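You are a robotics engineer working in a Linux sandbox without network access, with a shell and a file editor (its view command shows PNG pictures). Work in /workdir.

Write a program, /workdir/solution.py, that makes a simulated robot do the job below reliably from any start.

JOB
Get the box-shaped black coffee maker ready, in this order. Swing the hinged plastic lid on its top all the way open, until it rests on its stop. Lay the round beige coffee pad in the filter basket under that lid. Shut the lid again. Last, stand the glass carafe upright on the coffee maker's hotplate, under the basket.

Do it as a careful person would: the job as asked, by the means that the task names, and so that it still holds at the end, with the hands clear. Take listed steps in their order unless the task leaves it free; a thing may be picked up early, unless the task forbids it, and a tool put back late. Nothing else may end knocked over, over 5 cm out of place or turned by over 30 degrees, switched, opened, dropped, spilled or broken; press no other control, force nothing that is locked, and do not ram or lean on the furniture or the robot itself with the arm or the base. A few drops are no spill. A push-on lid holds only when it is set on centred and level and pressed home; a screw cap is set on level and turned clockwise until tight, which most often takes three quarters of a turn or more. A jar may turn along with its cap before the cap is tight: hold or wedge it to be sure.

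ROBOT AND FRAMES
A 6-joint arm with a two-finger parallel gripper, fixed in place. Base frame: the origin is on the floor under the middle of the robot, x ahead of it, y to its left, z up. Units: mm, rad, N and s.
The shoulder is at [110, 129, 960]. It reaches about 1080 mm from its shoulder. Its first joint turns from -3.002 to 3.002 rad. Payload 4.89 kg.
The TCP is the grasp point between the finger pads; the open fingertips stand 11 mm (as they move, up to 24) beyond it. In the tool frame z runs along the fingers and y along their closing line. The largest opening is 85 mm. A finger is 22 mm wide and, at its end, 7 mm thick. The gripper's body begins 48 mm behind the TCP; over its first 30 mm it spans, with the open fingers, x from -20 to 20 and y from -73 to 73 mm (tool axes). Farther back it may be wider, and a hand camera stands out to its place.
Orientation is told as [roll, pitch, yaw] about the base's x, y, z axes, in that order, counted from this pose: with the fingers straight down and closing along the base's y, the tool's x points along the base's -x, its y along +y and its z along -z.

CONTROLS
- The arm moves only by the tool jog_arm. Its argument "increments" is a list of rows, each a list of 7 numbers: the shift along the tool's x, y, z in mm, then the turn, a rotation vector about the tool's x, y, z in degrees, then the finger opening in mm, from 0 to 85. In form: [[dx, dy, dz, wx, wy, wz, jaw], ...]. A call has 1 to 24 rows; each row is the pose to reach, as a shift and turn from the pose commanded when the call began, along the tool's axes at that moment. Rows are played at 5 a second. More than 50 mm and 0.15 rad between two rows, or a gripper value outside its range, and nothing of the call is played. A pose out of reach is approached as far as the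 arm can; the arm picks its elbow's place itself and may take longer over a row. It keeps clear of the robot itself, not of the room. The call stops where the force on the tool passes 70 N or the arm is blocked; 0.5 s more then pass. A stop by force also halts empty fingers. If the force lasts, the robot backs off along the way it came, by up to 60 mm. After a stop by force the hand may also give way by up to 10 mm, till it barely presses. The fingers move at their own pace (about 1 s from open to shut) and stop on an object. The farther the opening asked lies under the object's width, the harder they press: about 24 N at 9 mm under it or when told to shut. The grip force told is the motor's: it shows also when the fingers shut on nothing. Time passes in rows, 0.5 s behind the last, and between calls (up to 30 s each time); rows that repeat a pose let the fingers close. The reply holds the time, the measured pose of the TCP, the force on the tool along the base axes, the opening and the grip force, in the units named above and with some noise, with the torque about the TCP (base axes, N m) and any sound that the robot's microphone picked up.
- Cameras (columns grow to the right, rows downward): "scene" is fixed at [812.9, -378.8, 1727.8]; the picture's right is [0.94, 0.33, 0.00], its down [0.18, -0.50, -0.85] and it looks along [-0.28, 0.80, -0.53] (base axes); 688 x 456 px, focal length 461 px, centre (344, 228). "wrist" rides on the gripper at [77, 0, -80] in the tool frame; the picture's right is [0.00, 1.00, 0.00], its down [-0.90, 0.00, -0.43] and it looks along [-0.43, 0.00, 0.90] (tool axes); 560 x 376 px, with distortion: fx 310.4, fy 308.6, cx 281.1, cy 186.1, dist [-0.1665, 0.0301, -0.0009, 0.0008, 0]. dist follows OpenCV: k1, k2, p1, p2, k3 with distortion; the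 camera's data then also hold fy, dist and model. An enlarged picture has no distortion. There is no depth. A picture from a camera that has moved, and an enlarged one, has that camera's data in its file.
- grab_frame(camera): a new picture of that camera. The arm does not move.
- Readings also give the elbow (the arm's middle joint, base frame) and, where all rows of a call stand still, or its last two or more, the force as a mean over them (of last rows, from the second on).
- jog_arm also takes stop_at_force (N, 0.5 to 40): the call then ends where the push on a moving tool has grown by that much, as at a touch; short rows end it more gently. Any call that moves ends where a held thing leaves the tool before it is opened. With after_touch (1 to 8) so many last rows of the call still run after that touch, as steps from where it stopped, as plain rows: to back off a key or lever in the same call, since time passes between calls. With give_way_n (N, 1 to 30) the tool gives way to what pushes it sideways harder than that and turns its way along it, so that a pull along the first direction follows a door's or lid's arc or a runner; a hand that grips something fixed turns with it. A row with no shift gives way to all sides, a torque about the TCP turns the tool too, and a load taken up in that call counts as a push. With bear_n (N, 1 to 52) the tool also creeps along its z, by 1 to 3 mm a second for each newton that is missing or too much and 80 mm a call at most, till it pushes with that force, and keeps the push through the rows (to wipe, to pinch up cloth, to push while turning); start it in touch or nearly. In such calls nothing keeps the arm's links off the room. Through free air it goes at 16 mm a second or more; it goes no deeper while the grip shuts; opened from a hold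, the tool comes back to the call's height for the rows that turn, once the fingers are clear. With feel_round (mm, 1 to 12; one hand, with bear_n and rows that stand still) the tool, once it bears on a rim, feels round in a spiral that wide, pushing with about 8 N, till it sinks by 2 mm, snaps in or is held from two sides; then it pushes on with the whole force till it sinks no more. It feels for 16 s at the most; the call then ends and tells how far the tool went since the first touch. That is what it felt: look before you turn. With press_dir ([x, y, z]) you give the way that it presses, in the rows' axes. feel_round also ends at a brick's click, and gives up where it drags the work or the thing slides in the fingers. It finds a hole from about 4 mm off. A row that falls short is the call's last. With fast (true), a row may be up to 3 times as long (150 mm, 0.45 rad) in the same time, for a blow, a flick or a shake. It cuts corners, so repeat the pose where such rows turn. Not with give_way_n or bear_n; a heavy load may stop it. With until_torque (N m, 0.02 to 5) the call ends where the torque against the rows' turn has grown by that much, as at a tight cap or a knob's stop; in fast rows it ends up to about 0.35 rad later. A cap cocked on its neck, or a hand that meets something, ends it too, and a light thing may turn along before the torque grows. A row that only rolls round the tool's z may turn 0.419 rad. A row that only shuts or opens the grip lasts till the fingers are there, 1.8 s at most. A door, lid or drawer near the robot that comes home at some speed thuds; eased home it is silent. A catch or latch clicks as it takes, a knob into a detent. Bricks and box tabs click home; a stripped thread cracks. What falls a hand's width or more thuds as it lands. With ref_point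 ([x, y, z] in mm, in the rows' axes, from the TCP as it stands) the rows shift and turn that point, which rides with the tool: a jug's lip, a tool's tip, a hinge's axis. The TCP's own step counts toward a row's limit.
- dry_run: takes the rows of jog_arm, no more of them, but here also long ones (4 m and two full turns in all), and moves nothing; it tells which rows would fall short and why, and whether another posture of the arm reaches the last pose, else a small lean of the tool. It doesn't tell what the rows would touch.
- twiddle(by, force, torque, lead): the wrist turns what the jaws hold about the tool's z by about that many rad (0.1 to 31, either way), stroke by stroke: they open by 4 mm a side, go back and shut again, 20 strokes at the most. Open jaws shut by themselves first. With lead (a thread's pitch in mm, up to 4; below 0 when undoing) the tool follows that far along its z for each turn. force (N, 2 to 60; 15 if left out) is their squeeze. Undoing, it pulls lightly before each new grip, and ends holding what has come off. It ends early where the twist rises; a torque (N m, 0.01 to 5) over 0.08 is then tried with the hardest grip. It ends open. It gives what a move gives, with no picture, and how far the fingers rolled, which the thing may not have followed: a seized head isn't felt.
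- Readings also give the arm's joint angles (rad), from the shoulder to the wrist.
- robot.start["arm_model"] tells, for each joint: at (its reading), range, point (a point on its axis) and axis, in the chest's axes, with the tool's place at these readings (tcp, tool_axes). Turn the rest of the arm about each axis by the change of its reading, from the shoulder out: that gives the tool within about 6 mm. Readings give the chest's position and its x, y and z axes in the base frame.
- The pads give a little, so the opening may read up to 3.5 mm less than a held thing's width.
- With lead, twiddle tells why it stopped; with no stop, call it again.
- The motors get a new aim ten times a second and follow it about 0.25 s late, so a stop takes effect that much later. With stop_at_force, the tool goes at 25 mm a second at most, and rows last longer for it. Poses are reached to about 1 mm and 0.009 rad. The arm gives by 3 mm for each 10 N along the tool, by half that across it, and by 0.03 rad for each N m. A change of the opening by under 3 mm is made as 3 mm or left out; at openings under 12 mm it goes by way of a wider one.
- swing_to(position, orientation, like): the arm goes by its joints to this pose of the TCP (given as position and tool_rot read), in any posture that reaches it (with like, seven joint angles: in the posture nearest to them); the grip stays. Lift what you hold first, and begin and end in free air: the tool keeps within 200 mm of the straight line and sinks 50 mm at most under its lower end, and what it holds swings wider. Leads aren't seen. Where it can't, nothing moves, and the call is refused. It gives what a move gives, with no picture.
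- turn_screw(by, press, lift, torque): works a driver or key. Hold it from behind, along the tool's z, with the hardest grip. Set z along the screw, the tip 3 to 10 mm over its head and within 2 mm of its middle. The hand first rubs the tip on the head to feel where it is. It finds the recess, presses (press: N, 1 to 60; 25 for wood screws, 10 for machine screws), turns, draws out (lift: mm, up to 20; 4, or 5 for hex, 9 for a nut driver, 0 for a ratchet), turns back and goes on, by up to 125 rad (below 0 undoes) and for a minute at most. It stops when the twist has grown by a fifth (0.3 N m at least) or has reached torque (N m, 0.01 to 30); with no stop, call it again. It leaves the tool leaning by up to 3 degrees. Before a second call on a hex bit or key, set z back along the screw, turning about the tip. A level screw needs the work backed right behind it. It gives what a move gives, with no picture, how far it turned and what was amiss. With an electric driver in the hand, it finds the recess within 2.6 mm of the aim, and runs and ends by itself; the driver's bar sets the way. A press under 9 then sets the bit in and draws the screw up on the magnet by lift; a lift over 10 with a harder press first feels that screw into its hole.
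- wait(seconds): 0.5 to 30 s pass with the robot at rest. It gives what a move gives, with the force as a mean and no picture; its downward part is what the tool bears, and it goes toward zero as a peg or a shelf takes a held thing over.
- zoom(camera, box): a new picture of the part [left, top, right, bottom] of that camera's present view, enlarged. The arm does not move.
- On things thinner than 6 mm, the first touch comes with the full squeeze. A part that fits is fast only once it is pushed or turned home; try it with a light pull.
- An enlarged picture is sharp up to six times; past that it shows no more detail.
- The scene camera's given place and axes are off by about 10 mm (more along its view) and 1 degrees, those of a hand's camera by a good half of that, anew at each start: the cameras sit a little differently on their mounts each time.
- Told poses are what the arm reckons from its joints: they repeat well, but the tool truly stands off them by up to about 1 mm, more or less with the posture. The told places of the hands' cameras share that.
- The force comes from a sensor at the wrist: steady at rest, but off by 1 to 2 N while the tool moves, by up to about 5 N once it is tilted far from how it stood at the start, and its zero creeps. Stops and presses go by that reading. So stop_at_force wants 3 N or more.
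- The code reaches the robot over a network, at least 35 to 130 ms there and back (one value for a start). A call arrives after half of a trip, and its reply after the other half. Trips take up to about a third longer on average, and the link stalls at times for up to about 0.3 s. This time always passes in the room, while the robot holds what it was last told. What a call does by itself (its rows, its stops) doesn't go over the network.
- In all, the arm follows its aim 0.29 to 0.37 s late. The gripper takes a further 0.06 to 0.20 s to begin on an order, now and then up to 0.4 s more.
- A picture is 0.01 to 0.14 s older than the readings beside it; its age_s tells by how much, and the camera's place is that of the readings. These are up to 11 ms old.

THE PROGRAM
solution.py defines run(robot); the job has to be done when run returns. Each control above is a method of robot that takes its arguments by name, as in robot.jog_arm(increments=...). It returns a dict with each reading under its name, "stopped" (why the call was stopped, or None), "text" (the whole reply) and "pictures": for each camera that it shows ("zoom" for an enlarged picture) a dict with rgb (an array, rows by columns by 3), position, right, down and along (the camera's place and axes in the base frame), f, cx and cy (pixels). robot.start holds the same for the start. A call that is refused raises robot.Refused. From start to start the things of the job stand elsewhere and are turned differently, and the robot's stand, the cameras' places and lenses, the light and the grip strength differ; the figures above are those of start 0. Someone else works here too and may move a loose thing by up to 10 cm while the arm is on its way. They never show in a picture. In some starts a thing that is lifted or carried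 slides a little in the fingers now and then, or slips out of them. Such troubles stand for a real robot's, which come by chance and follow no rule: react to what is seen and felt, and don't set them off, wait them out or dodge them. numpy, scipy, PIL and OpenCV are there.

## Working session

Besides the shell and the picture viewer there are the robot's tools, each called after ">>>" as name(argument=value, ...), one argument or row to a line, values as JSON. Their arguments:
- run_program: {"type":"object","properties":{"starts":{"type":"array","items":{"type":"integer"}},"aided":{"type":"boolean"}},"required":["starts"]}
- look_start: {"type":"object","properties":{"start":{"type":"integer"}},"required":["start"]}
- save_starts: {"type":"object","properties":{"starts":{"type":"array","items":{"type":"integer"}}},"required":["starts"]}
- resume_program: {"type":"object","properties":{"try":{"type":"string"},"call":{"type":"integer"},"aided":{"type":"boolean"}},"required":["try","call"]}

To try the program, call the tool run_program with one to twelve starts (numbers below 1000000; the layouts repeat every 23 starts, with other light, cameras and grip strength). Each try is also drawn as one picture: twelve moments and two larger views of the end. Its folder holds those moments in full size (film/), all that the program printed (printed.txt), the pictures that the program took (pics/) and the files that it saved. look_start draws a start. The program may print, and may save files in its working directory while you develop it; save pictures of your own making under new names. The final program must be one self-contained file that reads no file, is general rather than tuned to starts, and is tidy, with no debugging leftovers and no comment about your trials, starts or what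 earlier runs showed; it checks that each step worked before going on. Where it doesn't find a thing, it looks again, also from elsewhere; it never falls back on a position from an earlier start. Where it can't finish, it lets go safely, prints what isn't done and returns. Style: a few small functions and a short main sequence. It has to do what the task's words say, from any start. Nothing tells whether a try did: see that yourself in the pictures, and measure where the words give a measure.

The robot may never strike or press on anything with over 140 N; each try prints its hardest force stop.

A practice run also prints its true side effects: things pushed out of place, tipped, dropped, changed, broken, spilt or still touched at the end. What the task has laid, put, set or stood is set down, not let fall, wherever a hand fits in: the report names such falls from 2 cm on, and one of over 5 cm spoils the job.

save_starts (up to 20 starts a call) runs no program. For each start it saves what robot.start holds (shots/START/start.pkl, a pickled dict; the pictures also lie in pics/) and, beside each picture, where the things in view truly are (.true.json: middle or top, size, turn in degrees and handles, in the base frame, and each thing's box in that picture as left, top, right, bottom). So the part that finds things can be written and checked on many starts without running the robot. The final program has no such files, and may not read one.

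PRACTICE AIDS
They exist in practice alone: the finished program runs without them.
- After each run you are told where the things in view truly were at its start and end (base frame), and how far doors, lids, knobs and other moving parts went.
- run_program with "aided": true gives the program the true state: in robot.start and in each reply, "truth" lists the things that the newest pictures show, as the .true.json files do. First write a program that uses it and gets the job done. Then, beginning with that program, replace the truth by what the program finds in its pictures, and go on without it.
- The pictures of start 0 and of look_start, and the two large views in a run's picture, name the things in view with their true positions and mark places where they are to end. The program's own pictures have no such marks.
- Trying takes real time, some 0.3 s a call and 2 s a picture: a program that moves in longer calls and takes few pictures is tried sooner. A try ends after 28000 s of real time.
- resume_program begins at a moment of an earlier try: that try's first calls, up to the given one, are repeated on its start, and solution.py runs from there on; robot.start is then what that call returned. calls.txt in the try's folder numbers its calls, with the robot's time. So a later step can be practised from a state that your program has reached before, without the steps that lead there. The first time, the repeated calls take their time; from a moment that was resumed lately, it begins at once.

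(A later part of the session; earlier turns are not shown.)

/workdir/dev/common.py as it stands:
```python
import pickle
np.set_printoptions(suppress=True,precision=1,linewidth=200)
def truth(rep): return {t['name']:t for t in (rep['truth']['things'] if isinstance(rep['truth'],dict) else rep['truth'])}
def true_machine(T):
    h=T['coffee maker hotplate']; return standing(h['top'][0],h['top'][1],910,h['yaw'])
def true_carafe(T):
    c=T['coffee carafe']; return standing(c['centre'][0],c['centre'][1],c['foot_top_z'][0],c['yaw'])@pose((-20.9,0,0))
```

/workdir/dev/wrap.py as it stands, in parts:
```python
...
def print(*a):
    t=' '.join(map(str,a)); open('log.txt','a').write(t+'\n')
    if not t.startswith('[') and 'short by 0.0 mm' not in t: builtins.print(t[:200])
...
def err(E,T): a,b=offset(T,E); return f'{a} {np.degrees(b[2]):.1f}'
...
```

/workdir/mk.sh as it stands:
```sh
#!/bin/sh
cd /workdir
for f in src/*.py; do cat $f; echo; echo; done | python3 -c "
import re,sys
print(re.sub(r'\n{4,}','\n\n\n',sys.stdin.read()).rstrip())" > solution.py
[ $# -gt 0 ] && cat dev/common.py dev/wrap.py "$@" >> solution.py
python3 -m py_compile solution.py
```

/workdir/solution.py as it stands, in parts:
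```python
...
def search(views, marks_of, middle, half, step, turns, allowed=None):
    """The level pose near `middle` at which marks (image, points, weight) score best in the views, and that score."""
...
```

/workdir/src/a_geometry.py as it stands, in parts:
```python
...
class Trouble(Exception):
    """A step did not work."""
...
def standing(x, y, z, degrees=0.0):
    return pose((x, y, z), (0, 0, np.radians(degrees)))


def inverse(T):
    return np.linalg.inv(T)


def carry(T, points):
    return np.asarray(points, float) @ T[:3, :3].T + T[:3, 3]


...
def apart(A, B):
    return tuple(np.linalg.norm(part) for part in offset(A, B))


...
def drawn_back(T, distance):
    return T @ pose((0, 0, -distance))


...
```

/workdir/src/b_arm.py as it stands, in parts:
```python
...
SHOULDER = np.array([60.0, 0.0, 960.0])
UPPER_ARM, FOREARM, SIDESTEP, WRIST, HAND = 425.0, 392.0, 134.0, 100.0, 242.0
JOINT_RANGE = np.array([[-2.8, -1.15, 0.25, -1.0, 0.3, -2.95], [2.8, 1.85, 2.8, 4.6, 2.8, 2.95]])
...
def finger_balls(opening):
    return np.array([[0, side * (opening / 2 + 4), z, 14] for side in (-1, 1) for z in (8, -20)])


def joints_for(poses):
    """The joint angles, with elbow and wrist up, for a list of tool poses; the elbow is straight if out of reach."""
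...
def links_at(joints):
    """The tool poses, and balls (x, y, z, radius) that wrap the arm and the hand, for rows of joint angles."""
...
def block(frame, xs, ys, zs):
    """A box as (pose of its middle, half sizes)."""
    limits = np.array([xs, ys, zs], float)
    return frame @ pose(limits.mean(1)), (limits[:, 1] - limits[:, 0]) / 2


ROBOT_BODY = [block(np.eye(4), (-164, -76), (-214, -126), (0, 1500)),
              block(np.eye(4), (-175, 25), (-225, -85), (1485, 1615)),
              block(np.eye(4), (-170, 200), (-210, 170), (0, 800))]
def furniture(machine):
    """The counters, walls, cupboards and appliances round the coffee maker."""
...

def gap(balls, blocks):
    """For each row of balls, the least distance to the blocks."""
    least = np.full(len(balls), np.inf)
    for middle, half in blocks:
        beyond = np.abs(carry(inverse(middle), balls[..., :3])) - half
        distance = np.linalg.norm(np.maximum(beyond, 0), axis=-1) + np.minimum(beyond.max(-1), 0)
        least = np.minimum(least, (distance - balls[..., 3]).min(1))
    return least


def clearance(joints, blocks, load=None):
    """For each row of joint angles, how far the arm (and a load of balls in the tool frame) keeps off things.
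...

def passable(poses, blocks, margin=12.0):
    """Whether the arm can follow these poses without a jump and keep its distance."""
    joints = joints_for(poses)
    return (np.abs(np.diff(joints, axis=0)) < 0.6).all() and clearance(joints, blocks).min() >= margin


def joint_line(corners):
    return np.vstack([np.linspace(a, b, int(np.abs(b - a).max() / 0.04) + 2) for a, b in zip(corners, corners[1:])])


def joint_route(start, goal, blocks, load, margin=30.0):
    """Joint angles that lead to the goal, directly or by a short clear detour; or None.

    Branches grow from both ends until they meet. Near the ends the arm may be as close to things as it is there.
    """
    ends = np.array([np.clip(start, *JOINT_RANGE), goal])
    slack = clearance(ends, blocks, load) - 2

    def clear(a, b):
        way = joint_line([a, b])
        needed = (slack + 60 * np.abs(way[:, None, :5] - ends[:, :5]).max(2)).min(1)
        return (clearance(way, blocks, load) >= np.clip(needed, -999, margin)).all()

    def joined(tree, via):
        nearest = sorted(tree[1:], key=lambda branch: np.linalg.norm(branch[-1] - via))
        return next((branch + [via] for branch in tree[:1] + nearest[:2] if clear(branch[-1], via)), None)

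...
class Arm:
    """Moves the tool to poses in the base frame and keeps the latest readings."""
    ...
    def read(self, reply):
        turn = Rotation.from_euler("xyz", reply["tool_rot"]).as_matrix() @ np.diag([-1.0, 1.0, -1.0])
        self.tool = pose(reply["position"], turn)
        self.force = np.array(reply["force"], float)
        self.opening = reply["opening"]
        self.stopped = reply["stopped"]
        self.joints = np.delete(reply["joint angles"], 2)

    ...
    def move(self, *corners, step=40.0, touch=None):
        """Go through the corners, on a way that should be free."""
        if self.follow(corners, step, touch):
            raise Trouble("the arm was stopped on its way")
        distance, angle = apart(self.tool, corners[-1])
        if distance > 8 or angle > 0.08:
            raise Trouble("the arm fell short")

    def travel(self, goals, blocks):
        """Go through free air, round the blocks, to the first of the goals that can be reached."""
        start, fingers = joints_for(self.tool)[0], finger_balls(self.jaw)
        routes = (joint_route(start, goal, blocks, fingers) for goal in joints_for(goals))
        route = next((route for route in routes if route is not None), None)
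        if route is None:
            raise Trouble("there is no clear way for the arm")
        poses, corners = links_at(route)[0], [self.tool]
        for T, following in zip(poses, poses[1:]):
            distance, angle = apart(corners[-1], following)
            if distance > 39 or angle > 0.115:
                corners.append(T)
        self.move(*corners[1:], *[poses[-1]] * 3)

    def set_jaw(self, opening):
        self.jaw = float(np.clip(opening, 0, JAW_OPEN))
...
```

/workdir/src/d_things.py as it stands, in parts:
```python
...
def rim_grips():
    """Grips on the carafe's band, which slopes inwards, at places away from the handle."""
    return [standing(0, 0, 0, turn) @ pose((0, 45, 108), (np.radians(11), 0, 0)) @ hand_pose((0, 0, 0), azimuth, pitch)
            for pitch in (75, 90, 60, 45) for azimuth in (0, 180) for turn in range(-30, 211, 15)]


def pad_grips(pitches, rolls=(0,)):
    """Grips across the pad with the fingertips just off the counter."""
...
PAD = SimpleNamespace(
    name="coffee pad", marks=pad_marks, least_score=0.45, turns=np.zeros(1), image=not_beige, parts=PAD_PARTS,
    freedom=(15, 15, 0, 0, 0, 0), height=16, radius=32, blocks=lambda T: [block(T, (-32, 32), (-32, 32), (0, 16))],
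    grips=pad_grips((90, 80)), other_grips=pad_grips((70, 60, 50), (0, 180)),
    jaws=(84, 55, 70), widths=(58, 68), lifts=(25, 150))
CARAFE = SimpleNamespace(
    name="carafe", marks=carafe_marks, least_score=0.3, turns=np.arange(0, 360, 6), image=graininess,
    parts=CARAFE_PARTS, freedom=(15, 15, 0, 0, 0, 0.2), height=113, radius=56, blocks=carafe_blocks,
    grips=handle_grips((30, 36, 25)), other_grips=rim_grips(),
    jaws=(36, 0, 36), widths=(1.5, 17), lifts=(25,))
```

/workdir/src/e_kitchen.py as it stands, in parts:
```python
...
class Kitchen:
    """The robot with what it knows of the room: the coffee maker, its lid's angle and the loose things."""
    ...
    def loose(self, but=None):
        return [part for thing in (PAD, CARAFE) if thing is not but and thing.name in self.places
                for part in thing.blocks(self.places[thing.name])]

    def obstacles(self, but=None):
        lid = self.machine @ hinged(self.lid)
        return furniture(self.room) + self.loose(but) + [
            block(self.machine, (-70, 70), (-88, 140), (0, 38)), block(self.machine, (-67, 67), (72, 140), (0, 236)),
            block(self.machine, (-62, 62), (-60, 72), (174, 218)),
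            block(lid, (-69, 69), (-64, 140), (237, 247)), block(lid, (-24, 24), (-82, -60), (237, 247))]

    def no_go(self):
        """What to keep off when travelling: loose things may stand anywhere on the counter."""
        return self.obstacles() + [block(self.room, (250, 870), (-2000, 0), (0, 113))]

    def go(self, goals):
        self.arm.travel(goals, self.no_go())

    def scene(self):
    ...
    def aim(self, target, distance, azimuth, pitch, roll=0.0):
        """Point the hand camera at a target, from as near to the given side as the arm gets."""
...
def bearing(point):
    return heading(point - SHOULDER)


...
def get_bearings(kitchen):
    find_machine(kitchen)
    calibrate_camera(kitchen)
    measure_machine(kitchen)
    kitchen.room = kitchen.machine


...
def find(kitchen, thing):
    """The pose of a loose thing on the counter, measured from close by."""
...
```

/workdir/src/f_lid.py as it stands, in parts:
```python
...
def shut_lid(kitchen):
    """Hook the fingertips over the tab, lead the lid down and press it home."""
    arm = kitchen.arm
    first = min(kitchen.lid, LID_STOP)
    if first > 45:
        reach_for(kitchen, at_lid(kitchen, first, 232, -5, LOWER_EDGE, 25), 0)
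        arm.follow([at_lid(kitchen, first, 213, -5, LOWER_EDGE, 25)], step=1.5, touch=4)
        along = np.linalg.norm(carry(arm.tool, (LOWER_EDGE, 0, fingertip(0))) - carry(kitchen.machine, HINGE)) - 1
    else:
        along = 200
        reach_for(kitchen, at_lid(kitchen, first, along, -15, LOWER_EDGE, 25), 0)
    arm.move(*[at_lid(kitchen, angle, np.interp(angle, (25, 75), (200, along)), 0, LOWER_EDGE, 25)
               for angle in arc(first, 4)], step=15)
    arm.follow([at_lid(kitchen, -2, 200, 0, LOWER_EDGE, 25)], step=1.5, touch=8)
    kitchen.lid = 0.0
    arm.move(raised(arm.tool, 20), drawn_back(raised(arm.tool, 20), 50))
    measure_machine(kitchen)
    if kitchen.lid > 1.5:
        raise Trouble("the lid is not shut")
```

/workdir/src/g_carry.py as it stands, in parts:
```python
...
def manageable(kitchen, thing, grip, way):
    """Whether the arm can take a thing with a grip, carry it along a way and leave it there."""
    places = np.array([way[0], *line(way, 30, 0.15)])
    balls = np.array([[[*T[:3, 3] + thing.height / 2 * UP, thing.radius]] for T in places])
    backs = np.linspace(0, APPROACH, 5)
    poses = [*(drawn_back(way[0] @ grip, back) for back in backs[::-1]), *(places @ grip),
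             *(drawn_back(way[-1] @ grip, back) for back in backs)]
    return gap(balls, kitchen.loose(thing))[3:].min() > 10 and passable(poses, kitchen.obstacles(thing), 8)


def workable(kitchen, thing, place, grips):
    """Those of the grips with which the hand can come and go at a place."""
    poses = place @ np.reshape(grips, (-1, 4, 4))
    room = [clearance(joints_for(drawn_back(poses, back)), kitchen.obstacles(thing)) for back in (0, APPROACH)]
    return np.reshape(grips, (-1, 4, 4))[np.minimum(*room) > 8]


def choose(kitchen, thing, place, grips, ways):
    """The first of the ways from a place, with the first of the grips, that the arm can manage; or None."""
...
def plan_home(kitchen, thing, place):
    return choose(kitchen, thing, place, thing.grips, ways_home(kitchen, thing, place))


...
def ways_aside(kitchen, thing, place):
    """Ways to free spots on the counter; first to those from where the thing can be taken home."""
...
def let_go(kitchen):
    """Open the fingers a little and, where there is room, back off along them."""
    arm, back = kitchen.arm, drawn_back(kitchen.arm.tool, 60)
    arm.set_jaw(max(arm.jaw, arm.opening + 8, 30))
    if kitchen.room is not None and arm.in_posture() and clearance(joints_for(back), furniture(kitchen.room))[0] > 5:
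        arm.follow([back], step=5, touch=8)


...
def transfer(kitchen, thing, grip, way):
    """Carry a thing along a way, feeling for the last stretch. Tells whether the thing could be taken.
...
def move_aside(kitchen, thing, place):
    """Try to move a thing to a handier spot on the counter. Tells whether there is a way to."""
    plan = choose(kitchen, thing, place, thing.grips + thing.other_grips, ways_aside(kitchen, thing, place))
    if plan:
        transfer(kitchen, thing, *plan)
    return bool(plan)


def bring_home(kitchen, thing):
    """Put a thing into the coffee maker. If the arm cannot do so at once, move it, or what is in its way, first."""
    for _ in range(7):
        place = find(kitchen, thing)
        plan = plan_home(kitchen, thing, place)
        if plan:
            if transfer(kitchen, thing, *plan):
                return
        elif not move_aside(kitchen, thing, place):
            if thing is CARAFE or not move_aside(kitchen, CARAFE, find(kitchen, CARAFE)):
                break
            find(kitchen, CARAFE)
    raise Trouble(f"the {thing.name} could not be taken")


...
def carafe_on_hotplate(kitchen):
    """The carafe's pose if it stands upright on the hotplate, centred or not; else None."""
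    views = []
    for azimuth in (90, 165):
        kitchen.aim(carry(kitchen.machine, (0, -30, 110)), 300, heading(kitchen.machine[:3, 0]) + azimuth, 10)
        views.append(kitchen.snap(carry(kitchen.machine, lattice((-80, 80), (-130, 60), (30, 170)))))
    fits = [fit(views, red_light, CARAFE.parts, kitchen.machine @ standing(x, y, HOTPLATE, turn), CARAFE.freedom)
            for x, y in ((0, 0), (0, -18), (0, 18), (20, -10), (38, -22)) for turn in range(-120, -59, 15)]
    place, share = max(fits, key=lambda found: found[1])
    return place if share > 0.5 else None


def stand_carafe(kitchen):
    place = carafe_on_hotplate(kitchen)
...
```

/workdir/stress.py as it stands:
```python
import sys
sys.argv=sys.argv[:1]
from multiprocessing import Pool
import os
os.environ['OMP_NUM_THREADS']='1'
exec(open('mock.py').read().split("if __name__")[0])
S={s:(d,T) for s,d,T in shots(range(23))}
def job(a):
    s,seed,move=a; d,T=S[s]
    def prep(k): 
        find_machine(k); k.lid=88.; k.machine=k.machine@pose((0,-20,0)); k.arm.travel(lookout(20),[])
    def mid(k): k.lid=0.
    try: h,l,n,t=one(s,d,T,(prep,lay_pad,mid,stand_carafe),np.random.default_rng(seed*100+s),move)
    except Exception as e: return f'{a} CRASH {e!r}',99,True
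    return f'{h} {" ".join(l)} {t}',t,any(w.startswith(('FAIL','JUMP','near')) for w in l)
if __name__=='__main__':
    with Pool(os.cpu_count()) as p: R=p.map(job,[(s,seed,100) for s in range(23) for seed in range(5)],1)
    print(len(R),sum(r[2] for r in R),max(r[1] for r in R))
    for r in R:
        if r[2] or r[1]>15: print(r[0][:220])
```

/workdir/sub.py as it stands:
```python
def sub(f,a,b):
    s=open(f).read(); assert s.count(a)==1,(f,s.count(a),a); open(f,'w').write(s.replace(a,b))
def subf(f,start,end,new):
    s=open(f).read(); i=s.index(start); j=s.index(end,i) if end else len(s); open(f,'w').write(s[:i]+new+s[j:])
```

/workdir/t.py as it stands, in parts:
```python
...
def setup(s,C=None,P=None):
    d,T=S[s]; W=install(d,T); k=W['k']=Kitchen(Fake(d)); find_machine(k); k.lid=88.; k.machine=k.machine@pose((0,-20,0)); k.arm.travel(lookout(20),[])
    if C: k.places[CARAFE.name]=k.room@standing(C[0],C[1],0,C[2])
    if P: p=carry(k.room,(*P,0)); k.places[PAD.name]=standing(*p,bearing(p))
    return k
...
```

```bash
cd /workdir && sed -i '1s/.*/exec(open("stress.py").read().split("\\nif __name__")[0])/' t.py && python3 t.py
```

```text
1 (661, -555, -31)
 dist 1046.0
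 inside 2 of 139 best [88.9 88.9 -inf -inf] q3 max 0.32
1 (681, -545, -40)
 dist 1067.0
 inside 0 of 139 best [-inf -inf -inf -inf] q3 max 0.0
5 (611, -861, 102)
 dist 1046.0
 inside 1 of 139 best [88.9 -inf -inf -inf] q3 max 0.27
16 (633, -225)
 dist 1076.0
 inside 0 of 192 best [-inf -inf -inf -inf] q3 max 0.0
 dist 1076.0
 inside 0 of 48 best [-inf -inf -inf -inf] q3 max 0.24
16 (591, -212)
 dist 1041.0
 inside 4 of 192 best [13.9 -4.5 -8.2 -8.2] q3 max 0.36
 dist 1041.0
 inside 5 of 48 best [  6.2 -38.2 -38.8 -52.9] q3 max 0.64
20 (622, -235)
 dist 1062.0
 inside 0 of 192 best [-inf -inf -inf -inf] q3 max 0.0
 dist 1062.0
 inside 1 of 48 best [-17.5  -inf  -inf  -inf] q3 max 0.44
20 (658, -326)
 dist 1071.0
 inside 0 of 192 best [-inf -inf -inf -inf] q3 max 0.0
 dist 1071.0
 inside 0 of 48 best [-inf -inf -inf -inf] q3 max 0.32
20 (603, -210)
 dist 1053.0
 inside 0 of 192 best [-inf -inf -inf -inf] q3 max 0.11
 dist 1053.0
 inside 3 of 48 best [ 17.8  -6.3 -13.4  -inf] q3 max 0.53
15 (677, -277)
True 90.0 [[-0.43, 0.91, 0.53, 1.44, 1.57, -0.42]] [172, 151, 109, 544, 475, 85, 36, 113, 470, 373, 136, 202, 188, 188, 209, 367, 457, 340, 504, 529, 38]
22 (636, -255)
True 90.0 [[-0.51, 0.66, 0.98, 1.63, 1.57, -0.44]] [162, 151, 148, 523, 427, 48, 36, 93, 428, 286, 136, 178, 152, 152, 209, 283, 406, 285, 432, 445, 38]
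22 (672, -389)
True 90.0 [[-0.69, 0.62, 1.04, 1.66, 1.57, -0.44]] [235, 151, 107, 652, 483, 157, 36, 218, 541, 282, 136, 131, 131, 155, 116, 278, 438, 311, 479, 491, 38]
```

```bash
cd /workdir && cat > t2.py <<'E'
exec(open('t.py').read().split("\nif __name__")[0])
import inspect
for s,C,P in ((15,(521,-738,84),(546,-311)),(22,(519,-503,-8),(601,-319)),(17,(645,-495,146),(540,-310))):
    k=setup(s,C,P); pl=k.places[PAD.name]; k.aim(pl[:3,3],320,bearing(pl[:3,3]),55)
    PL=Arm.play
    def play(self,poses,**o):
        q=joints_for([self.tool]+poses); c=clearance(q,furniture(k.room))
        if c.min()<8:
            i=c.argmin(); print(s,[f.function for f in inspect.stack()[1:5]],c.round(0),[round(float(gap(links_at(q[i:i+1])[1],[b])[0])) for b in furniture(k.room)])
        PL(self,poses,**o)
    Arm.play=play
    plan=plan_home(k,PAD,pl); TRANSFER(k,PAD,*plan)
# displacements seen in the simulator
for f in sorted(glob.glob('runs/02*/log.pkl')):
    L=pickle.load(open(f,'rb'))['views']
    for name in ('coffee pad','coffee carafe'):
        P=[(d['n'],np.array(d['truth'][name]['centre'])) for d in L if name in d['truth']]
        for (n,a),(m,b) in zip(P,P[1:]):
            if 30<np.linalg.norm(a-b)<105 and m-n<=4 and abs(a[2]-b[2])<3: print(f[5:16],name,n,m,np.linalg.norm(a-b).round(),np.linalg.norm((a-SHOULDER)[:2]).round(),np.linalg.norm((b-SHOULDER)[:2]).round())
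print([ (round(np.linalg.norm((true_carafe(T)[:3,3]-SHOULDER)[:2])),round(np.linalg.norm((T['coffee pad']['centre']-SHOULDER)[:2]))) for d,T in S.values()])
E
python3 t2.py
```

```text
15 ['follow', 'move', 'travel', 'go'] [35. 13.  3. 10. 28. 39. 39. 39.] [242, 199, 283, 606, 461, 102, 3, 214, 445, 384]
22 ['follow', 'move', 'travel', 'go'] [67. 21.  6. 18. 33. 37. 37. 37.] [234, 185, 240, 610, 460, 108, 6, 204, 464, 283]
17 ['follow', 'move', 'travel', 'go'] [60. 33. 14.  5. 11. 27. 39. 39. 39.] [89, 194, 273, 566, 366, 72, 5, 186, 427, 131]
021_start10 coffee pad 48 50 59.0 776.0 717.0
021_start10 coffee pad 50 52 59.0 717.0 776.0
021_start10 coffee pad 52 54 60.0 776.0 717.0
021_start10 coffee pad 54 56 59.0 717.0 776.0
021_start10 coffee pad 56 58 60.0 776.0 716.0
021_start10 coffee pad 58 60 61.0 716.0 777.0
021_start10 coffee pad 60 62 60.0 777.0 717.0
021_start10 coffee carafe 9 11 60.0 913.0 853.0
021_start10 coffee carafe 11 13 60.0 853.0 913.0
021_start10 coffee carafe 13 15 61.0 913.0 852.0
021_start10 coffee carafe 15 17 62.0 852.0 914.0
021_start10 coffee carafe 17 19 60.0 914.0 854.0
021_start10 coffee carafe 19 21 58.0 854.0 912.0
021_start10 coffee carafe 21 23 59.0 912.0 853.0
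021_start10 coffee carafe 23 25 60.0 853.0 913.0
021_start10 coffee carafe 25 27 60.0 913.0 853.0
021_start10 coffee carafe 27 29 60.0 853.0 913.0
021_start10 coffee carafe 29 31 60.0 913.0 853.0
021_start10 coffee carafe 31 33 60.0 853.0 913.0
021_start10 coffee carafe 33 35 60.0 913.0 853.0
021_start11 coffee pad 42 45 65.0 833.0 770.0
021_start11 coffee carafe 8 10 60.0 859.0 798.0
021_start11 coffee carafe 10 12 61.0 798.0 859.0
021_start11 coffee carafe 14 16 60.0 795.0 855.0
021_start11 coffee carafe 16 18 59.0 855.0 796.0
021_start11 coffee carafe 18 20 59.0 796.0 856.0
021_start11 coffee carafe 20 22 59.0 856.0 796.0
021_start11 coffee carafe 22 24 59.0 796.0 855.0
021_start11 coffee carafe 24 26 60.0 855.0 795.0
021_start11 coffee carafe 26 28 60.0 795.0 856.0
021_start11 coffee carafe 28 30 59.0 856.0 796.0
021_start11 coffee carafe 30 32 59.0 796.0 855.0
021_start11 coffee carafe 32 34 59.0 855.0 796.0
021_start16 coffee pad 46 48 60.0 999.0 938.0
021_start16 coffee pad 61 63 59.0 979.0 920.0
021_start16 coffee pad 63 65 60.0 920.0 980.0
021_start16 coffee pad 65 67 59.0 980.0 921.0
021_start16 coffee pad 67 69 59.0 921.0 980.0
021_start16 coffee pad 69 71 59.0 980.0 921.0
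021_start16 coffee pad 73 75 58.0 980.0 922.0
021_start16 coffee carafe 8 10 61.0 809.0 747.0
021_start16 coffee carafe 12 14 60.0 807.0 747.0
021_start16 coffee carafe 14 16 61.0 747.0 808.0
021_start16 coffee carafe 16 18 61.0 808.0 747.0
021_start16 coffee carafe 18 20 60.0 747.0 807.0
021_start16 coffee carafe 22 24 60.0 745.0 805.0
021_start16 coffee carafe 24 26 60.0 805.0 744.0
021_start16 coffee carafe 26 28 60.0 744.0 805.0
021_start16 coffee carafe 28 30 60.0 805.0 744.0
021_start16 coffee carafe 30 32 61.0 744.0 806.0
021_start16 coffee carafe 32 34 61.0 806.0 744.0
021_start17 coffee pad 46 48 60.0 870.0 811.0
021_start17 coffee pad 48 50 59.0 811.0 870.0
021_start17 coffee pad 50 52 60.0 870.0 810.0
021_start17 coffee pad 52 54 60.0 810.0 870.0
021_start17 coffee pad 54 56 60.0 870.0 810.0
021_start17 coffee pad 56 58 59.0 810.0 869.0
021_start17 coffee pad 58 60 58.0 869.0 811.0
021_start17 coffee carafe 4 7 58.0 911.0 966.0
021_start2/ coffee pad 47 49 59.0 810.0 751.0
021_start2/ coffee pad 49 51 59.0 751.0 809.0
021_start2/ coffee pad 51 53 60.0 809.0 749.0
021_start2/ coffee pad 53 55 59.0 749.0 809.0
021_start2/ coffee pad 55 57 59.0 809.0 750.0
021_start2/ coffee pad 57 59 60.0 750.0 810.0
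021_start2/ coffee pad 59 61 60.0 810.0 750.0
021_start2/ coffee carafe 5 8 95.0 1017.0 1012.0
021_start4/ coffee pad 48 50 60.0 876.0 817.0
021_start4/ coffee pad 50 52 60.0 817.0 877.0
021_start4/ coffee pad 52 54 60.0 877.0 817.0
021_start4/ coffee pad 54 56 60.0 817.0 877.0
021_start4/ coffee pad 56 58 60.0 877.0 817.0
021_start4/ coffee pad 58 60 59.0 817.0 876.0
021_start4/ coffee pad 60 62 60.0 876.0 817.0
021_start4/ coffee carafe 9 11 60.0 981.0 921.0
021_start4/ coffee carafe 13 15 60.0 980.0 920.0
021_start4/ coffee carafe 15 17 60.0 920.0 980.0
021_start4/ coffee carafe 17 19 59.0 980.0 921.0
021_start4/ coffee carafe 19 21 60.0 921.0 981.0
021_start4/ coffee carafe 21 23 61.0 981.0 920.0
021_start4/ coffee carafe 23 25 60.0 920.0 980.0
021_start4/ coffee carafe 25 27 60.0 980.0 920.0
021_start4/ coffee carafe 27 29 61.0 920.0 981.0
021_start4/ coffee carafe 29 31 61.0 981.0 920.0
021_start4/ coffee carafe 31 33 60.0 920.0 980.0
021_start4/ coffee carafe 33 35 60.0 980.0 920.0
021_start5/ coffee pad 47 49 58.0 791.0 733.0
021_start5/ coffee pad 49 51 59.0 733.0 792.0
021_start5/ coffee pad 51 53 59.0 792.0 733.0
021_start5/ coffee pad 53 55 58.0 733.0 791.0
021_start5/ coffee pad 55 57 58.0 791.0 733.0
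021_start5/ coffee pad 57 59 59.0 733.0 792.0
021_start5/ coffee pad 59 61 59.0 792.0 733.0
021_start5/ coffee carafe 9 11 60.0 949.0 889.0
021_start5/ coffee carafe 11 13 60.0 889.0 949.0
021_start5/ coffee carafe 13 15 61.0 949.0 889.0
021_start5/ coffee carafe 17 19 60.0 947.0 887.0
021_start5/ coffee carafe 19 21 61.0 887.0 947.0
021_start5/ coffee carafe 21 23 61.0 947.0 886.0
021_start5/ coffee carafe 23 25 61.0 886.0 947.0
021_start5/ coffee carafe 25 27 60.0 947.0 887.0
021_start5/ coffee carafe 27 29 60.0 887.0 947.0
021_start5/ coffee carafe 29 31 61.0 947.0 887.0
021_start5/ coffee carafe 33 35 61.0 945.0 884.0
021_start8/ coffee pad 48 50 60.0 934.0 874.0
021_start8/ coffee pad 50 52 60.0 874.0 934.0
021_start8/ coffee pad 52 54 59.0 934.0 875.0
021_start8/ coffee pad 54 56 58.0 875.0 933.0
021_start8/ coffee pad 56 58 59.0 933.0 874.0
021_start8/ coffee pad 58 60 60.0 874.0 934.0
021_start8/ coffee pad 60 62 60.0 934.0 874.0
021_start8/ coffee carafe 9 11 60.0 881.0 821.0
021_start8/ coffee carafe 11 13 61.0 821.0 881.0
021_start8/ coffee carafe 13 15 61.0 881.0 821.0
021_start8/ coffee carafe 15 17 60.0 821.0 880.0
021_start8/ coffee carafe 17 19 60.0 880.0 821.0
021_start8/ coffee carafe 19 21 60.0 821.0 881.0
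021_start8/ coffee carafe 21 23 61.0 881.0 820.0
021_start8/ coffee carafe 23 25 61.0 820.0 881.0
021_start8/ coffee carafe 25 27 60.0 881.0 821.0
021_start8/ coffee carafe 27 29 61.0 821.0 881.0
021_start8/ coffee carafe 29 31 62.0 881.0 820.0
021_start8/ coffee carafe 31 33 60.0 820.0 880.0
021_start8/ coffee carafe 33 35 58.0 880.0 822.0
024_start22 coffee pad 103 105 62.0 602.0 573.0
025_start51 coffee pad 70 72 84.0 792.0 789.0
025_start54 coffee pad 87 89 93.0 751.0 732.0
[(929, 764), (1013, 839), (1037, 809), (886, 925), (991, 876), (967, 792), (957, 769), (800, 714), (890, 934), (820, 727), (926, 777), (880, 833), (863, 851), (965, 707), (1002, 793), (496, 754), (820, 999), (931, 870), (958, 744), (753, 775), (913, 1015), (698, 769), (560, 724)]
```

```bash
cd /workdir && cp t.py why.py && cat > t.py <<'E'
from sub import *
f='src/b_arm.py'
subf(f,'def gap(','def passable(','''def gaps(balls, blocks):
    """For each row of balls, the distance to each of the blocks."""
    distances = np.empty((len(balls), len(blocks)))
    for k, (middle, half) in enumerate(blocks):
        beyond = np.abs(carry(inverse(middle), balls[..., :3])) - half
        distance = np.linalg.norm(np.maximum(beyond, 0), axis=-1) + np.minimum(beyond.max(-1), 0)
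        distances[:, k] = (distance - balls[..., 3]).min(1)
    return distances


def clearances(joints, blocks, load=None):
    """For each row of joint angles, how far the arm (and a load of balls in the tool frame) keeps off each block.

    Further columns tell how far it keeps off itself, off the first joint's axis and off the ends of its joints.
    """
    T, balls = links_at(joints)
    if load is not None:
        middles = np.einsum("nij,kj->nki", T[:, :3, :3], load[:, :3]) + T[:, None, :3, 3]
        balls = np.hstack([balls, np.dstack([middles, np.tile(load[:, 3], (len(T), 1))])])
    own = np.linalg.norm(balls[:, :13, None, :3] - balls[:, None, 14:, :3], axis=-1)
    own = (own - balls[:, :13, None, 3] - balls[:, None, 14:, 3]).min((1, 2))
    wrist = T[:, :3, 3] - HAND * T[:, :3, 2] - SHOULDER
    ahead = wrist[:, 0] * np.cos(joints[:, 0]) + wrist[:, 1] * np.sin(joints[:, 0])
    inside = ((joints >= JOINT_RANGE[0]) & (joints <= JOINT_RANGE[1])).all(1)
    return np.column_stack([gaps(balls, blocks + ROBOT_BODY), 5 * (own - 38), ahead - 60, np.where(inside, 999, -999)])


def clearance(joints, blocks, load=None):
    return clearances(joints, blocks, load).min(1)


''')
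sub(f,"def joint_route(start, goal, blocks, load, margin=30.0):","def joint_route(start, goal, blocks, load, margin):")
sub(f,"Near the ends the arm may be as close to things as it is there.","Near the ends the arm may be as close to a thing as it is there.")
subf(f,"    slack = clearance(ends","    def joined",'''    slack = clearances(ends, blocks, load) - 2

    def clear(a, b):
        way = joint_line([a, b])
        needed = (slack + 60 * np.abs(way[:, None, :5] - ends[:, :5]).max(2, keepdims=True)).min(1)
        return (clearances(way, blocks, load) >= np.minimum(needed, margin)).all()

''')
sub(f,'''        routes = (joint_route(start, goal, blocks, fingers) for goal in joints_for(goals))
''','''        routes = (joint_route(start, goal, blocks, fingers, margin)
                  for margin in (30, 15) for goal in joints_for(goals) if clearance(goal[None], []) > 0)
''')
f='src/g_carry.py'
sub(f,'''    return gap(balls, kitchen.loose(thing))[3:].min() > 10 and passable''','''    return (gaps(balls, kitchen.loose(thing))[3:] > 10).all() and passable''')
sub(f,'''            if thing is CARAFE or not move_aside(kitchen, CARAFE, find(kitchen, CARAFE)):
                break
''','''            in_the_way = thing is PAD and apart(place, find(kitchen, CARAFE))[0] < 300
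            if not in_the_way or not move_aside(kitchen, CARAFE, kitchen.places[CARAFE.name]):
                break
''')
sub(f,"return place if share > 0.5 else None\n\n\ndef stand","return place if share > 0.42 else None\n\n\ndef stand")
sub('src/f_lid.py',"kitchen.lid > 1.5","kitchen.lid > 2")
sub('src/d_things.py',"(75, 90, 60, 45)","(75, 90, 60, 45, 35)")
E
python3 t.py; time timeout 560 python3 stress.py | cut -c1-150
```

```text
115 10 2.2
15 C(451,-691,56) P(677,-277,45) FAIL there is no clear way for the arm lay_pad>bring_home>transfer>transfer>take>go>travel 1.2
15 C(504,-736,76) P(670,-348,45) FAIL there is no clear way for the arm lay_pad>bring_home>transfer>transfer>take>go>travel 1.2
16 C(345,-306,-96) P(570,-182,0) afe:p30>(340,-400,-106) FAIL the coffee pad could not be taken lay_pad>bring_home 0.8
16 C(425,-210,-103) P(633,-225,0) afe:p30>(340,-400,-106) FAIL the coffee pad could not be taken lay_pad>bring_home 0.7
16 C(389,-288,-126) P(591,-212,0) afe:p30>(340,-400,-136) FAIL the coffee pad could not be taken lay_pad>bring_home 0.8
20 C(521,-493,90) P(622,-235,0) afe:p71>(340,-600,149) FAIL the coffee pad could not be taken lay_pad>bring_home 0.7
20 C(544,-549,85) P(658,-326,0) afe:p58>(340,-600,149) FAIL the coffee pad could not be taken lay_pad>bring_home 0.7
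20 C(558,-602,86) P(603,-210,0) FAIL the coffee pad could not be taken lay_pad>bring_home 0.4
20 C(547,-631,104) P(625,-273,0) FAIL the coffee pad could not be taken lay_pad>bring_home 0.4
22 C(483,-497,-29) P(636,-255,45) FAIL there is no clear way for the arm lay_pad>bring_home>transfer>transfer>take>go>travel 1.1
real	0m59.706s
user	1m55.694s
sys	0m2.452s
```

```bash
cd /workdir && cat > t.py <<'E'
from sub import *
f='src/b_arm.py'
sub(f,"def joint_route(start, goal, blocks, load, margin):","def joint_route(start, goal, blocks, load, margin=30.0):")
subf(f,'''        """Go through free air''','''        poses, corners = links_at''','''        """Go through free air, round the blocks, to the first goal that can be reached. Tells whether one can."""
        start, fingers = joints_for(self.tool)[0], finger_balls(self.jaw)
        routes = (joint_route(start, goal, blocks, fingers) for goal in joints_for(goals) if clearance(goal[None], []) > 0)
        route = next((route for route in routes if route is not None), None)
        if route is None:
            return False
''')
sub(f,'''        start, fingers = joints_for(self.tool)[0], finger_balls(self.jaw)
        routes = (joint_route(start, goal, blocks, fingers) for goal in joints_for(goals) if clearance(goal[None], []) > 0)
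''','''        start, goals, fingers = joints_for(self.tool)[0], joints_for(goals), finger_balls(self.jaw)
        routes = (joint_route(start, goal, blocks, fingers) for goal in goals[clearance(goals, []) > 0])
''')
sub(f,"        self.move(*corners[1:], *[poses[-1]] * 3)\n","        self.move(*corners[1:], *[poses[-1]] * 3)\n        return True\n")
f='src/e_kitchen.py'
sub(f,'''        self.arm.travel(goals, self.no_go())
''','''        if not any(self.arm.travel(goals, blocks) for blocks in (self.no_go(), self.obstacles())):
            raise Trouble("there is no clear way for the arm")
''')
sub(f,'''"""What to keep off when travelling: loose things may stand anywhere on the counter."""''','''"""What to keep off when travelling, if there is room: loose things may stand anywhere on the counter."""''')
sub('src/d_things.py',"pad_grips((70, 60, 50), (0, 180))","pad_grips((70, 60, 50, 42), (0, 180))")
E
python3 t.py; time timeout 560 python3 stress.py | cut -c1-150; python3 mock.py | grep -E "FAIL|near|JUMP"
```

```text
115 5 2.2
16 C(345,-306,-96) P(570,-182,0) afe:p30>(340,-400,-106) FAIL the coffee pad could not be taken lay_pad>bring_home 0.8
16 C(425,-210,-103) P(633,-225,0) afe:p30>(340,-400,-106) FAIL the coffee pad could not be taken lay_pad>bring_home 0.8
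16 C(389,-288,-126) P(591,-212,0) afe:p30>(340,-400,-136) FAIL the coffee pad could not be taken lay_pad>bring_home 0.9
20 C(521,-493,90) P(622,-235,0) afe:p71>(340,-600,149) FAIL the coffee pad could not be taken lay_pad>bring_home 0.7
20 C(544,-549,85) P(658,-326,0) afe:p58>(340,-600,149) FAIL the coffee pad could not be taken lay_pad>bring_home 0.7
real	1m2.277s
user	1m59.736s
sys	0m2.668s
```

```bash
cd /workdir && cat > dev/d3.py <<'E'
exec(open('/workdir/dev/full.py').read()) if False else None
E
cat dev/full.py > dev/d3.py && cat >> dev/d3.py <<'E'

def RUN(robot):
    k=Kitchen(robot); get_bearings(k); find(k,CARAFE)
    for thing,grips in ((PAD,pad_grips((42,),(180,))),(CARAFE,rim_grips()[-34:])):
        place=find(k,thing); plan=choose(k,thing,place,grips,ways_aside(k,thing,place))
        if not plan: print('no plan',thing.name); continue
        try: print(thing.name,transfer(k,thing,*plan))
        except Trouble as e: print(e); let_go(k)
        p=find(k,thing); print('landed',err(p,plan[1][-1]))
E
./mk.sh dev/d3.py
```

```text
(no output)
```

>>> run_program(
  starts=[66,47,60],
  aided=true,
)

```text
start 66: the program ran to its end; ended at 103 s after 56 calls; force stops 0; side effects: none; picture: runs/026_start66/film.png
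truly, at the start (base frame, mm): coffee maker lid middle [442.0, 618.0, 1152.0], turned to -0.0 degrees (shut 0.0, open 88.0); coffee pad middle [1026.0, 311.0, 918.0], turned -21.0 degrees; coffee carafe middle [970.0, 65.0, 966.0], turned 95.0 degrees; coffee maker hotplate top [442.0, 582.0, 948.0], turned 0.0 degrees; mug middle [257.0, 745.0, 1399.0], turned 180.0 degrees
truly, at the end (base frame, mm): coffee maker lid middle [442.0, 618.0, 1152.0], turned to -0.0 degrees (shut 0.0, open 88.0); coffee pad middle [1017.0, 392.0, 918.0], turned -20.0 degrees; coffee carafe middle [969.0, 65.0, 966.0], turned 94.0 degrees; coffee maker hotplate top [442.0, 582.0, 948.0], turned 0.0 degrees
truly, parts that move: coffee maker lid turns from 0 (shut) to 88 (open) degrees: -0 at the start, -0 to -0 on the way, -0 at the end; toaster browning dial turns from 0 (shut) to 250 (open) degrees: 100 at the start, 100 to 100 on the way, 100 at the end; coffee maker power switch turns from 0 (shut) to 50 (open) degrees: -0 at the start, -0 to -0 on the way, -0 at the end; toaster cancel button slides from 0 (shut) to 2 (open) mm: -0 at the start, -0 to -0 on the way, -0 at the end; kettle lid turns from 0 (shut) to 82 (open) degrees: -0 at the start, -0 to -0 on the way, -0 at the end; toaster lever slides from 0 (shut) to 76 (open) mm: -0 at the start, -0 to -0 on the way, -0 at the end
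coffee pad False
landed [254.8  13.    0. ] -3.7
   [51] stop: row 3: the force on the [0.5, 1.7, -1.7] 36.0
carafe False
landed [-128.  -146.1    0. ] -54.6

start 47: the program ran to its end; ended at 121 s after 69 calls; force stops 0; side effects: none; picture: runs/026_start47/film.png
truly, at the start (base frame, mm): coffee maker lid middle [442.0, 668.0, 1152.0], turned to -0.0 degrees (shut 0.0, open 88.0); coffee pad middle [785.0, 423.0, 918.0], turned 169.0 degrees; coffee carafe middle [1089.0, 82.0, 966.0], turned -19.0 degrees; coffee maker hotplate top [442.0, 632.0, 948.0], turned 0.0 degrees
truly, at the end (base frame, mm): coffee maker lid middle [442.0, 668.0, 1152.0], turned to -0.0 degrees (shut 0.0, open 88.0); coffee pad middle [788.0, 238.0, 918.0], turned 157.0 degrees; coffee carafe middle [1088.0, 81.0, 966.0], turned -17.0 degrees; coffee maker hotplate top [442.0, 632.0, 948.0], turned 0.0 degrees
truly, parts that move: coffee maker lid turns from 0 (shut) to 88 (open) degrees: -0 at the start, -0 to -0 on the way, -0 at the end; coffee maker power switch turns from 0 (shut) to 50 (open) degrees: -0 at the start, -0 to -0 on the way, -0 at the end; toaster browning dial turns from 0 (shut) to 250 (open) degrees: 100 at the start, 100 to 100 on the way, 100 at the end; kettle lid turns from 0 (shut) to 82 (open) degrees: -0 at the start, -0 to -0 on the way, -0 at the end; toaster cancel button slides from 0 (shut) to 2 (open) mm: -0 at the start, -0 to -0 on the way, -0 at the end; toaster lever slides from 0 (shut) to 76 (open) mm: -0 at the start, -0 to -0 on the way, -0 at the end; crockery cupboard cutlery drawer slides from 0 (shut) to 440 (open) mm: 0 at the start, 0 to 0 on the way, 0 at the end
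coffee pad True
landed [0.7 0.6 0. ] -0.0
   [64] stop: row 4: the force on the [-0.2, 1.9, -1.4] 36.4
carafe False
landed [354.9 277.6   0. ] 71.5

start 60: the program ran to its end; ended at 110 s after 68 calls; force stops 0; side effects: none; picture: runs/026_start60/film.png
truly, at the start (base frame, mm): coffee maker lid middle [392.0, 568.0, 1152.0], turned to -0.0 degrees (shut 0.0, open 88.0); coffee pad middle [823.0, 215.0, 918.0], turned -59.0 degrees; coffee carafe middle [1025.0, 234.0, 966.0], turned -100.0 degrees; coffee maker hotplate top [392.0, 532.0, 948.0], turned 0.0 degrees
truly, at the end (base frame, mm): coffee maker lid middle [392.0, 568.0, 1152.0], turned to -0.0 degrees (shut 0.0, open 88.0); coffee pad middle [736.0, 136.0, 918.0], turned -60.0 degrees; coffee carafe middle [1022.0, 235.0, 966.0], turned -98.0 degrees; coffee maker hotplate top [392.0, 532.0, 948.0], turned 0.0 degrees; toaster plug middle [1249.0, 275.0, 1165.0], turned -90.0 degrees; two-handled beaker middle [951.0, 466.0, 1416.0], turned -45.0 degrees; toaster browning dial middle [966.0, 528.0, 948.0], turned to 100.0 degrees (shut 0.0, open 250.0); toaster cancel button middle [941.0, 583.0, 948.0], slid to -0.0 (shut 0.0, open 2.0); two-handled beaker middle [1005.0, 521.0, 1416.0], turned -45.0 degrees; toaster cord middle [1224.0, 407.0, 954.0]; toaster lever middle [1060.0, 612.0, 1033.0], slid to -0.0 (shut 0.0, open 76.0)
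truly, parts that move: coffee maker lid turns from 0 (shut) to 88 (open) degrees: -0 at the start, -0 to -0 on the way, -0 at the end; kettle lid turns from 0 (shut) to 82 (open) degrees: -0 at the start, -0 to -0 on the way, -0 at the end; toaster browning dial turns from 0 (shut) to 250 (open) degrees: 100 at the start, 100 to 100 on the way, 100 at the end; coffee maker power switch turns from 0 (shut) to 50 (open) degrees: -0 at the start, -0 to -0 on the way, -0 at the end; toaster cancel button slides from 0 (shut) to 2 (open) mm: -0 at the start, -0 to -0 on the way, -0 at the end; toaster lever slides from 0 (shut) to 76 (open) mm: -0 at the start, -0 to -0 on the way, -0 at the end
coffee pad True
landed [-0.7 -0.   0. ] 0.0
   [63] stop: row 5: the force on the [-1.7, -1.5, -0.7] 36.5
carafe False
landed [ 63.2 295.1   0. ] -4.3
```

```bash
cd /workdir && grep -hE "take|set_down|stop|landed" runs/026_start*/log.txt | cut -c1-130
```

```text
[42] take pad True pitch 42 open 63.2 1.00/1/2 1.00/1/2 1.00/1/2 1.00/1/2
[48] set_down at +0.3 pad [-1.9 -0.9  0.5] tilt 1
landed [0.7 0.6 0. ] -0.0
   [64] stop: row 4: the force on the [-0.2, 1.9, -1.4] 36.4
[64] take afe False pitch 34 open 36.4 0.86/1/0 0.82/0/0 0.81/0/0 0.77/2/0
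landed [354.9 277.6   0. ] 71.5
[41] take pad True pitch 42 open 63.6 1.00/1/1 1.00/1/1 1.00/1/1 1.00/2/1
[47] set_down at +-0.1 pad [-1.2  0.8  0.5]
landed [-0.7 -0.   0. ] 0.0
   [63] stop: row 5: the force on the [-1.7, -1.5, -0.7] 36.5
[63] take afe False pitch 34 open 36.5 0.94/0/1 0.91/0/1 0.82/0/1 0.77/1/1
landed [ 63.2 295.1   0. ] -4.3
[35] take pad False pitch 42 open 85.2 1.00/1/1 0.28/5/82
landed [254.8  13.    0. ] -3.7
   [51] stop: row 3: the force on the [0.5, 1.7, -1.7] 36.0
[51] take afe False pitch 34 open 36.0 0.88/1/0 0.75/1/0 0.61/3/0
landed [-128.  -146.1    0. ] -54.6
```

```bash
cd /workdir && sed -i 's/(75, 90, 60, 45, 35)/(75, 90, 60, 45)/' src/d_things.py && cat > t2.py <<'E'
exec(open('why.py').read().split("\nif __name__")[0])
for s,C,P0 in ((16,(340,-500,156),(541,-201)),(20,(340,-600,149),(584,-271))):
    k=setup(s,C,P0); print(s,'x from',P0[0]-40,'step 20')
    for y in range(P0[1]+100,P0[1]-101,-20):
        row=''
        for x in range(P0[0]-40,P0[0]+101,20):
            if np.hypot(x-P0[0],y-P0[1])>101: row+='       '; continue
            p=carry(k.room,(x,y,0)); pl=k.places[PAD.name]=standing(*p,bearing(p))
            g=workable(k,PAD,pl,PAD.grips+PAD.other_grips)
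            row+=f'{np.linalg.norm((p-SHOULDER)[:2]):4.0f}'+(f':{min(len(g),9)} ' if len(g) else ':- ')
        print(y,row)
k=setup(16,(340,-500,156),(570,-182)); pl=k.places[PAD.name]
for pitch in (60,50,42,35,28):
  for roll in (0,180):
    G=pl@np.array(pad_grips((pitch,),(roll,))); c=np.minimum(clearances(joints_for(G),k.obstacles(PAD)),clearances(joints_for(drawn_back(G,100)),k.obstacles(PAD))); i=c.min(1).argmax()
    print(pitch,roll,c[i].min().round(),c[i].argmin(),c.shape[1],joints_for(G[i]).round(2).tolist())
E
python3 t2.py
```

```text
16 x from 501 step 20
-101               1041:5                                    
-121  996:9 1014:9 1032:5 1050:- 1068:- 1086:-               
-141  987:9 1005:9 1023:7 1041:4 1059:- 1077:- 1096:-        
-161  978:9  996:9 1014:6 1033:3 1051:- 1069:- 1088:-        
-181  970:9  988:9 1006:9 1025:5 1043:1 1062:- 1080:-        
-201  962:9  980:9  999:9 1017:5 1036:2 1054:- 1073:- 1092:- 
-221  954:9  972:9  991:9 1010:9 1028:2 1047:- 1066:-        
-241  947:9  965:9  984:9 1003:8 1022:3 1040:1 1059:-        
-261  940:9  958:9  977:9  996:9 1015:4 1034:- 1053:-        
-281  933:9  952:9  971:9  990:9 1009:5 1028:-               
-301                965:9                                    
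20 x from 544 step 20
-171               1050:1                                    
-191 1005:9 1024:9 1042:5 1061:1 1079:- 1098:-               
-211  998:9 1016:9 1035:6 1053:1 1072:- 1091:- 1110:-        
-231  990:9 1009:9 1028:8 1047:2 1065:- 1084:- 1103:-        
-251  983:9 1002:9 1021:9 1040:5 1059:- 1078:- 1097:-        
-271  977:9  996:9 1015:8 1034:5 1053:- 1072:- 1091:- 1110:- 
-291  971:9  990:9 1009:9 1028:3 1047:1 1066:- 1086:-        
-311  965:9  984:9 1003:9 1023:5 1042:1 1061:- 1081:-        
-331  959:9  979:9  998:9 1017:5 1037:2 1056:- 1076:-        
-351  954:9  974:9  993:9 1013:9 1032:2 1052:-               
-371                989:9                                    
60 0 -999.0 24 25 [[0.25, 1.41, 0.0, 1.93, 1.5, -0.13]]
60 180 -999.0 24 25 [[0.25, 1.41, 0.0, 1.93, 1.5, 3.01]]
50 0 14.0 1 25 [[0.29, 1.27, 0.39, 2.35, 1.67, 0.12]]
50 180 -4.0 11 25 [[0.2, 1.25, 0.42, 2.31, 1.28, 2.78]]
42 0 -4.0 1 25 [[0.35, 1.31, 0.38, 2.47, 1.92, 0.33]]
42 180 18.0 1 25 [[0.35, 1.31, 0.38, 2.47, 1.92, -2.81]]
35 0 -20.0 1 25 [[0.36, 1.31, 0.47, 2.68, 1.96, 0.29]]
35 180 4.0 1 25 [[0.36, 1.31, 0.47, 2.68, 1.96, -2.85]]
28 0 -36.0 1 25 [[0.37, 1.34, 0.5, 2.86, 2.0, 0.25]]
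28 180 -11.0 1 25 [[0.37, 1.34, 0.5, 2.86, 2.0, -2.9]]
```

```bash
cd /workdir && ./mk.sh && python3 - <<'E'
import ast,re,collections
s=open('solution.py').read(); t=ast.parse(s)
print(len(s.splitlines()),'lines; long:',[i+1 for i,l in enumerate(s.splitlines()) if len(l)>120])
names=collections.Counter(re.findall(r'[A-Za-z_]\w*',s))
print('unused:',[n.name for n in ast.walk(t) if isinstance(n,(ast.FunctionDef,ast.ClassDef)) and names[n.name]<2],[n.id for n in ast.walk(t) if isinstance(n,ast.Name) and isinstance(n.ctx,ast.Store) and names[n.id]<2])
print([l for l in s.splitlines() if re.search(r'open\(|pickle|truth|\bstart \d',l)])
E
python3 mock.py | grep -cE "FAIL|near|JUMP"
```

```text
1133 lines; long: []
unused: ['run'] []
[]
0
```

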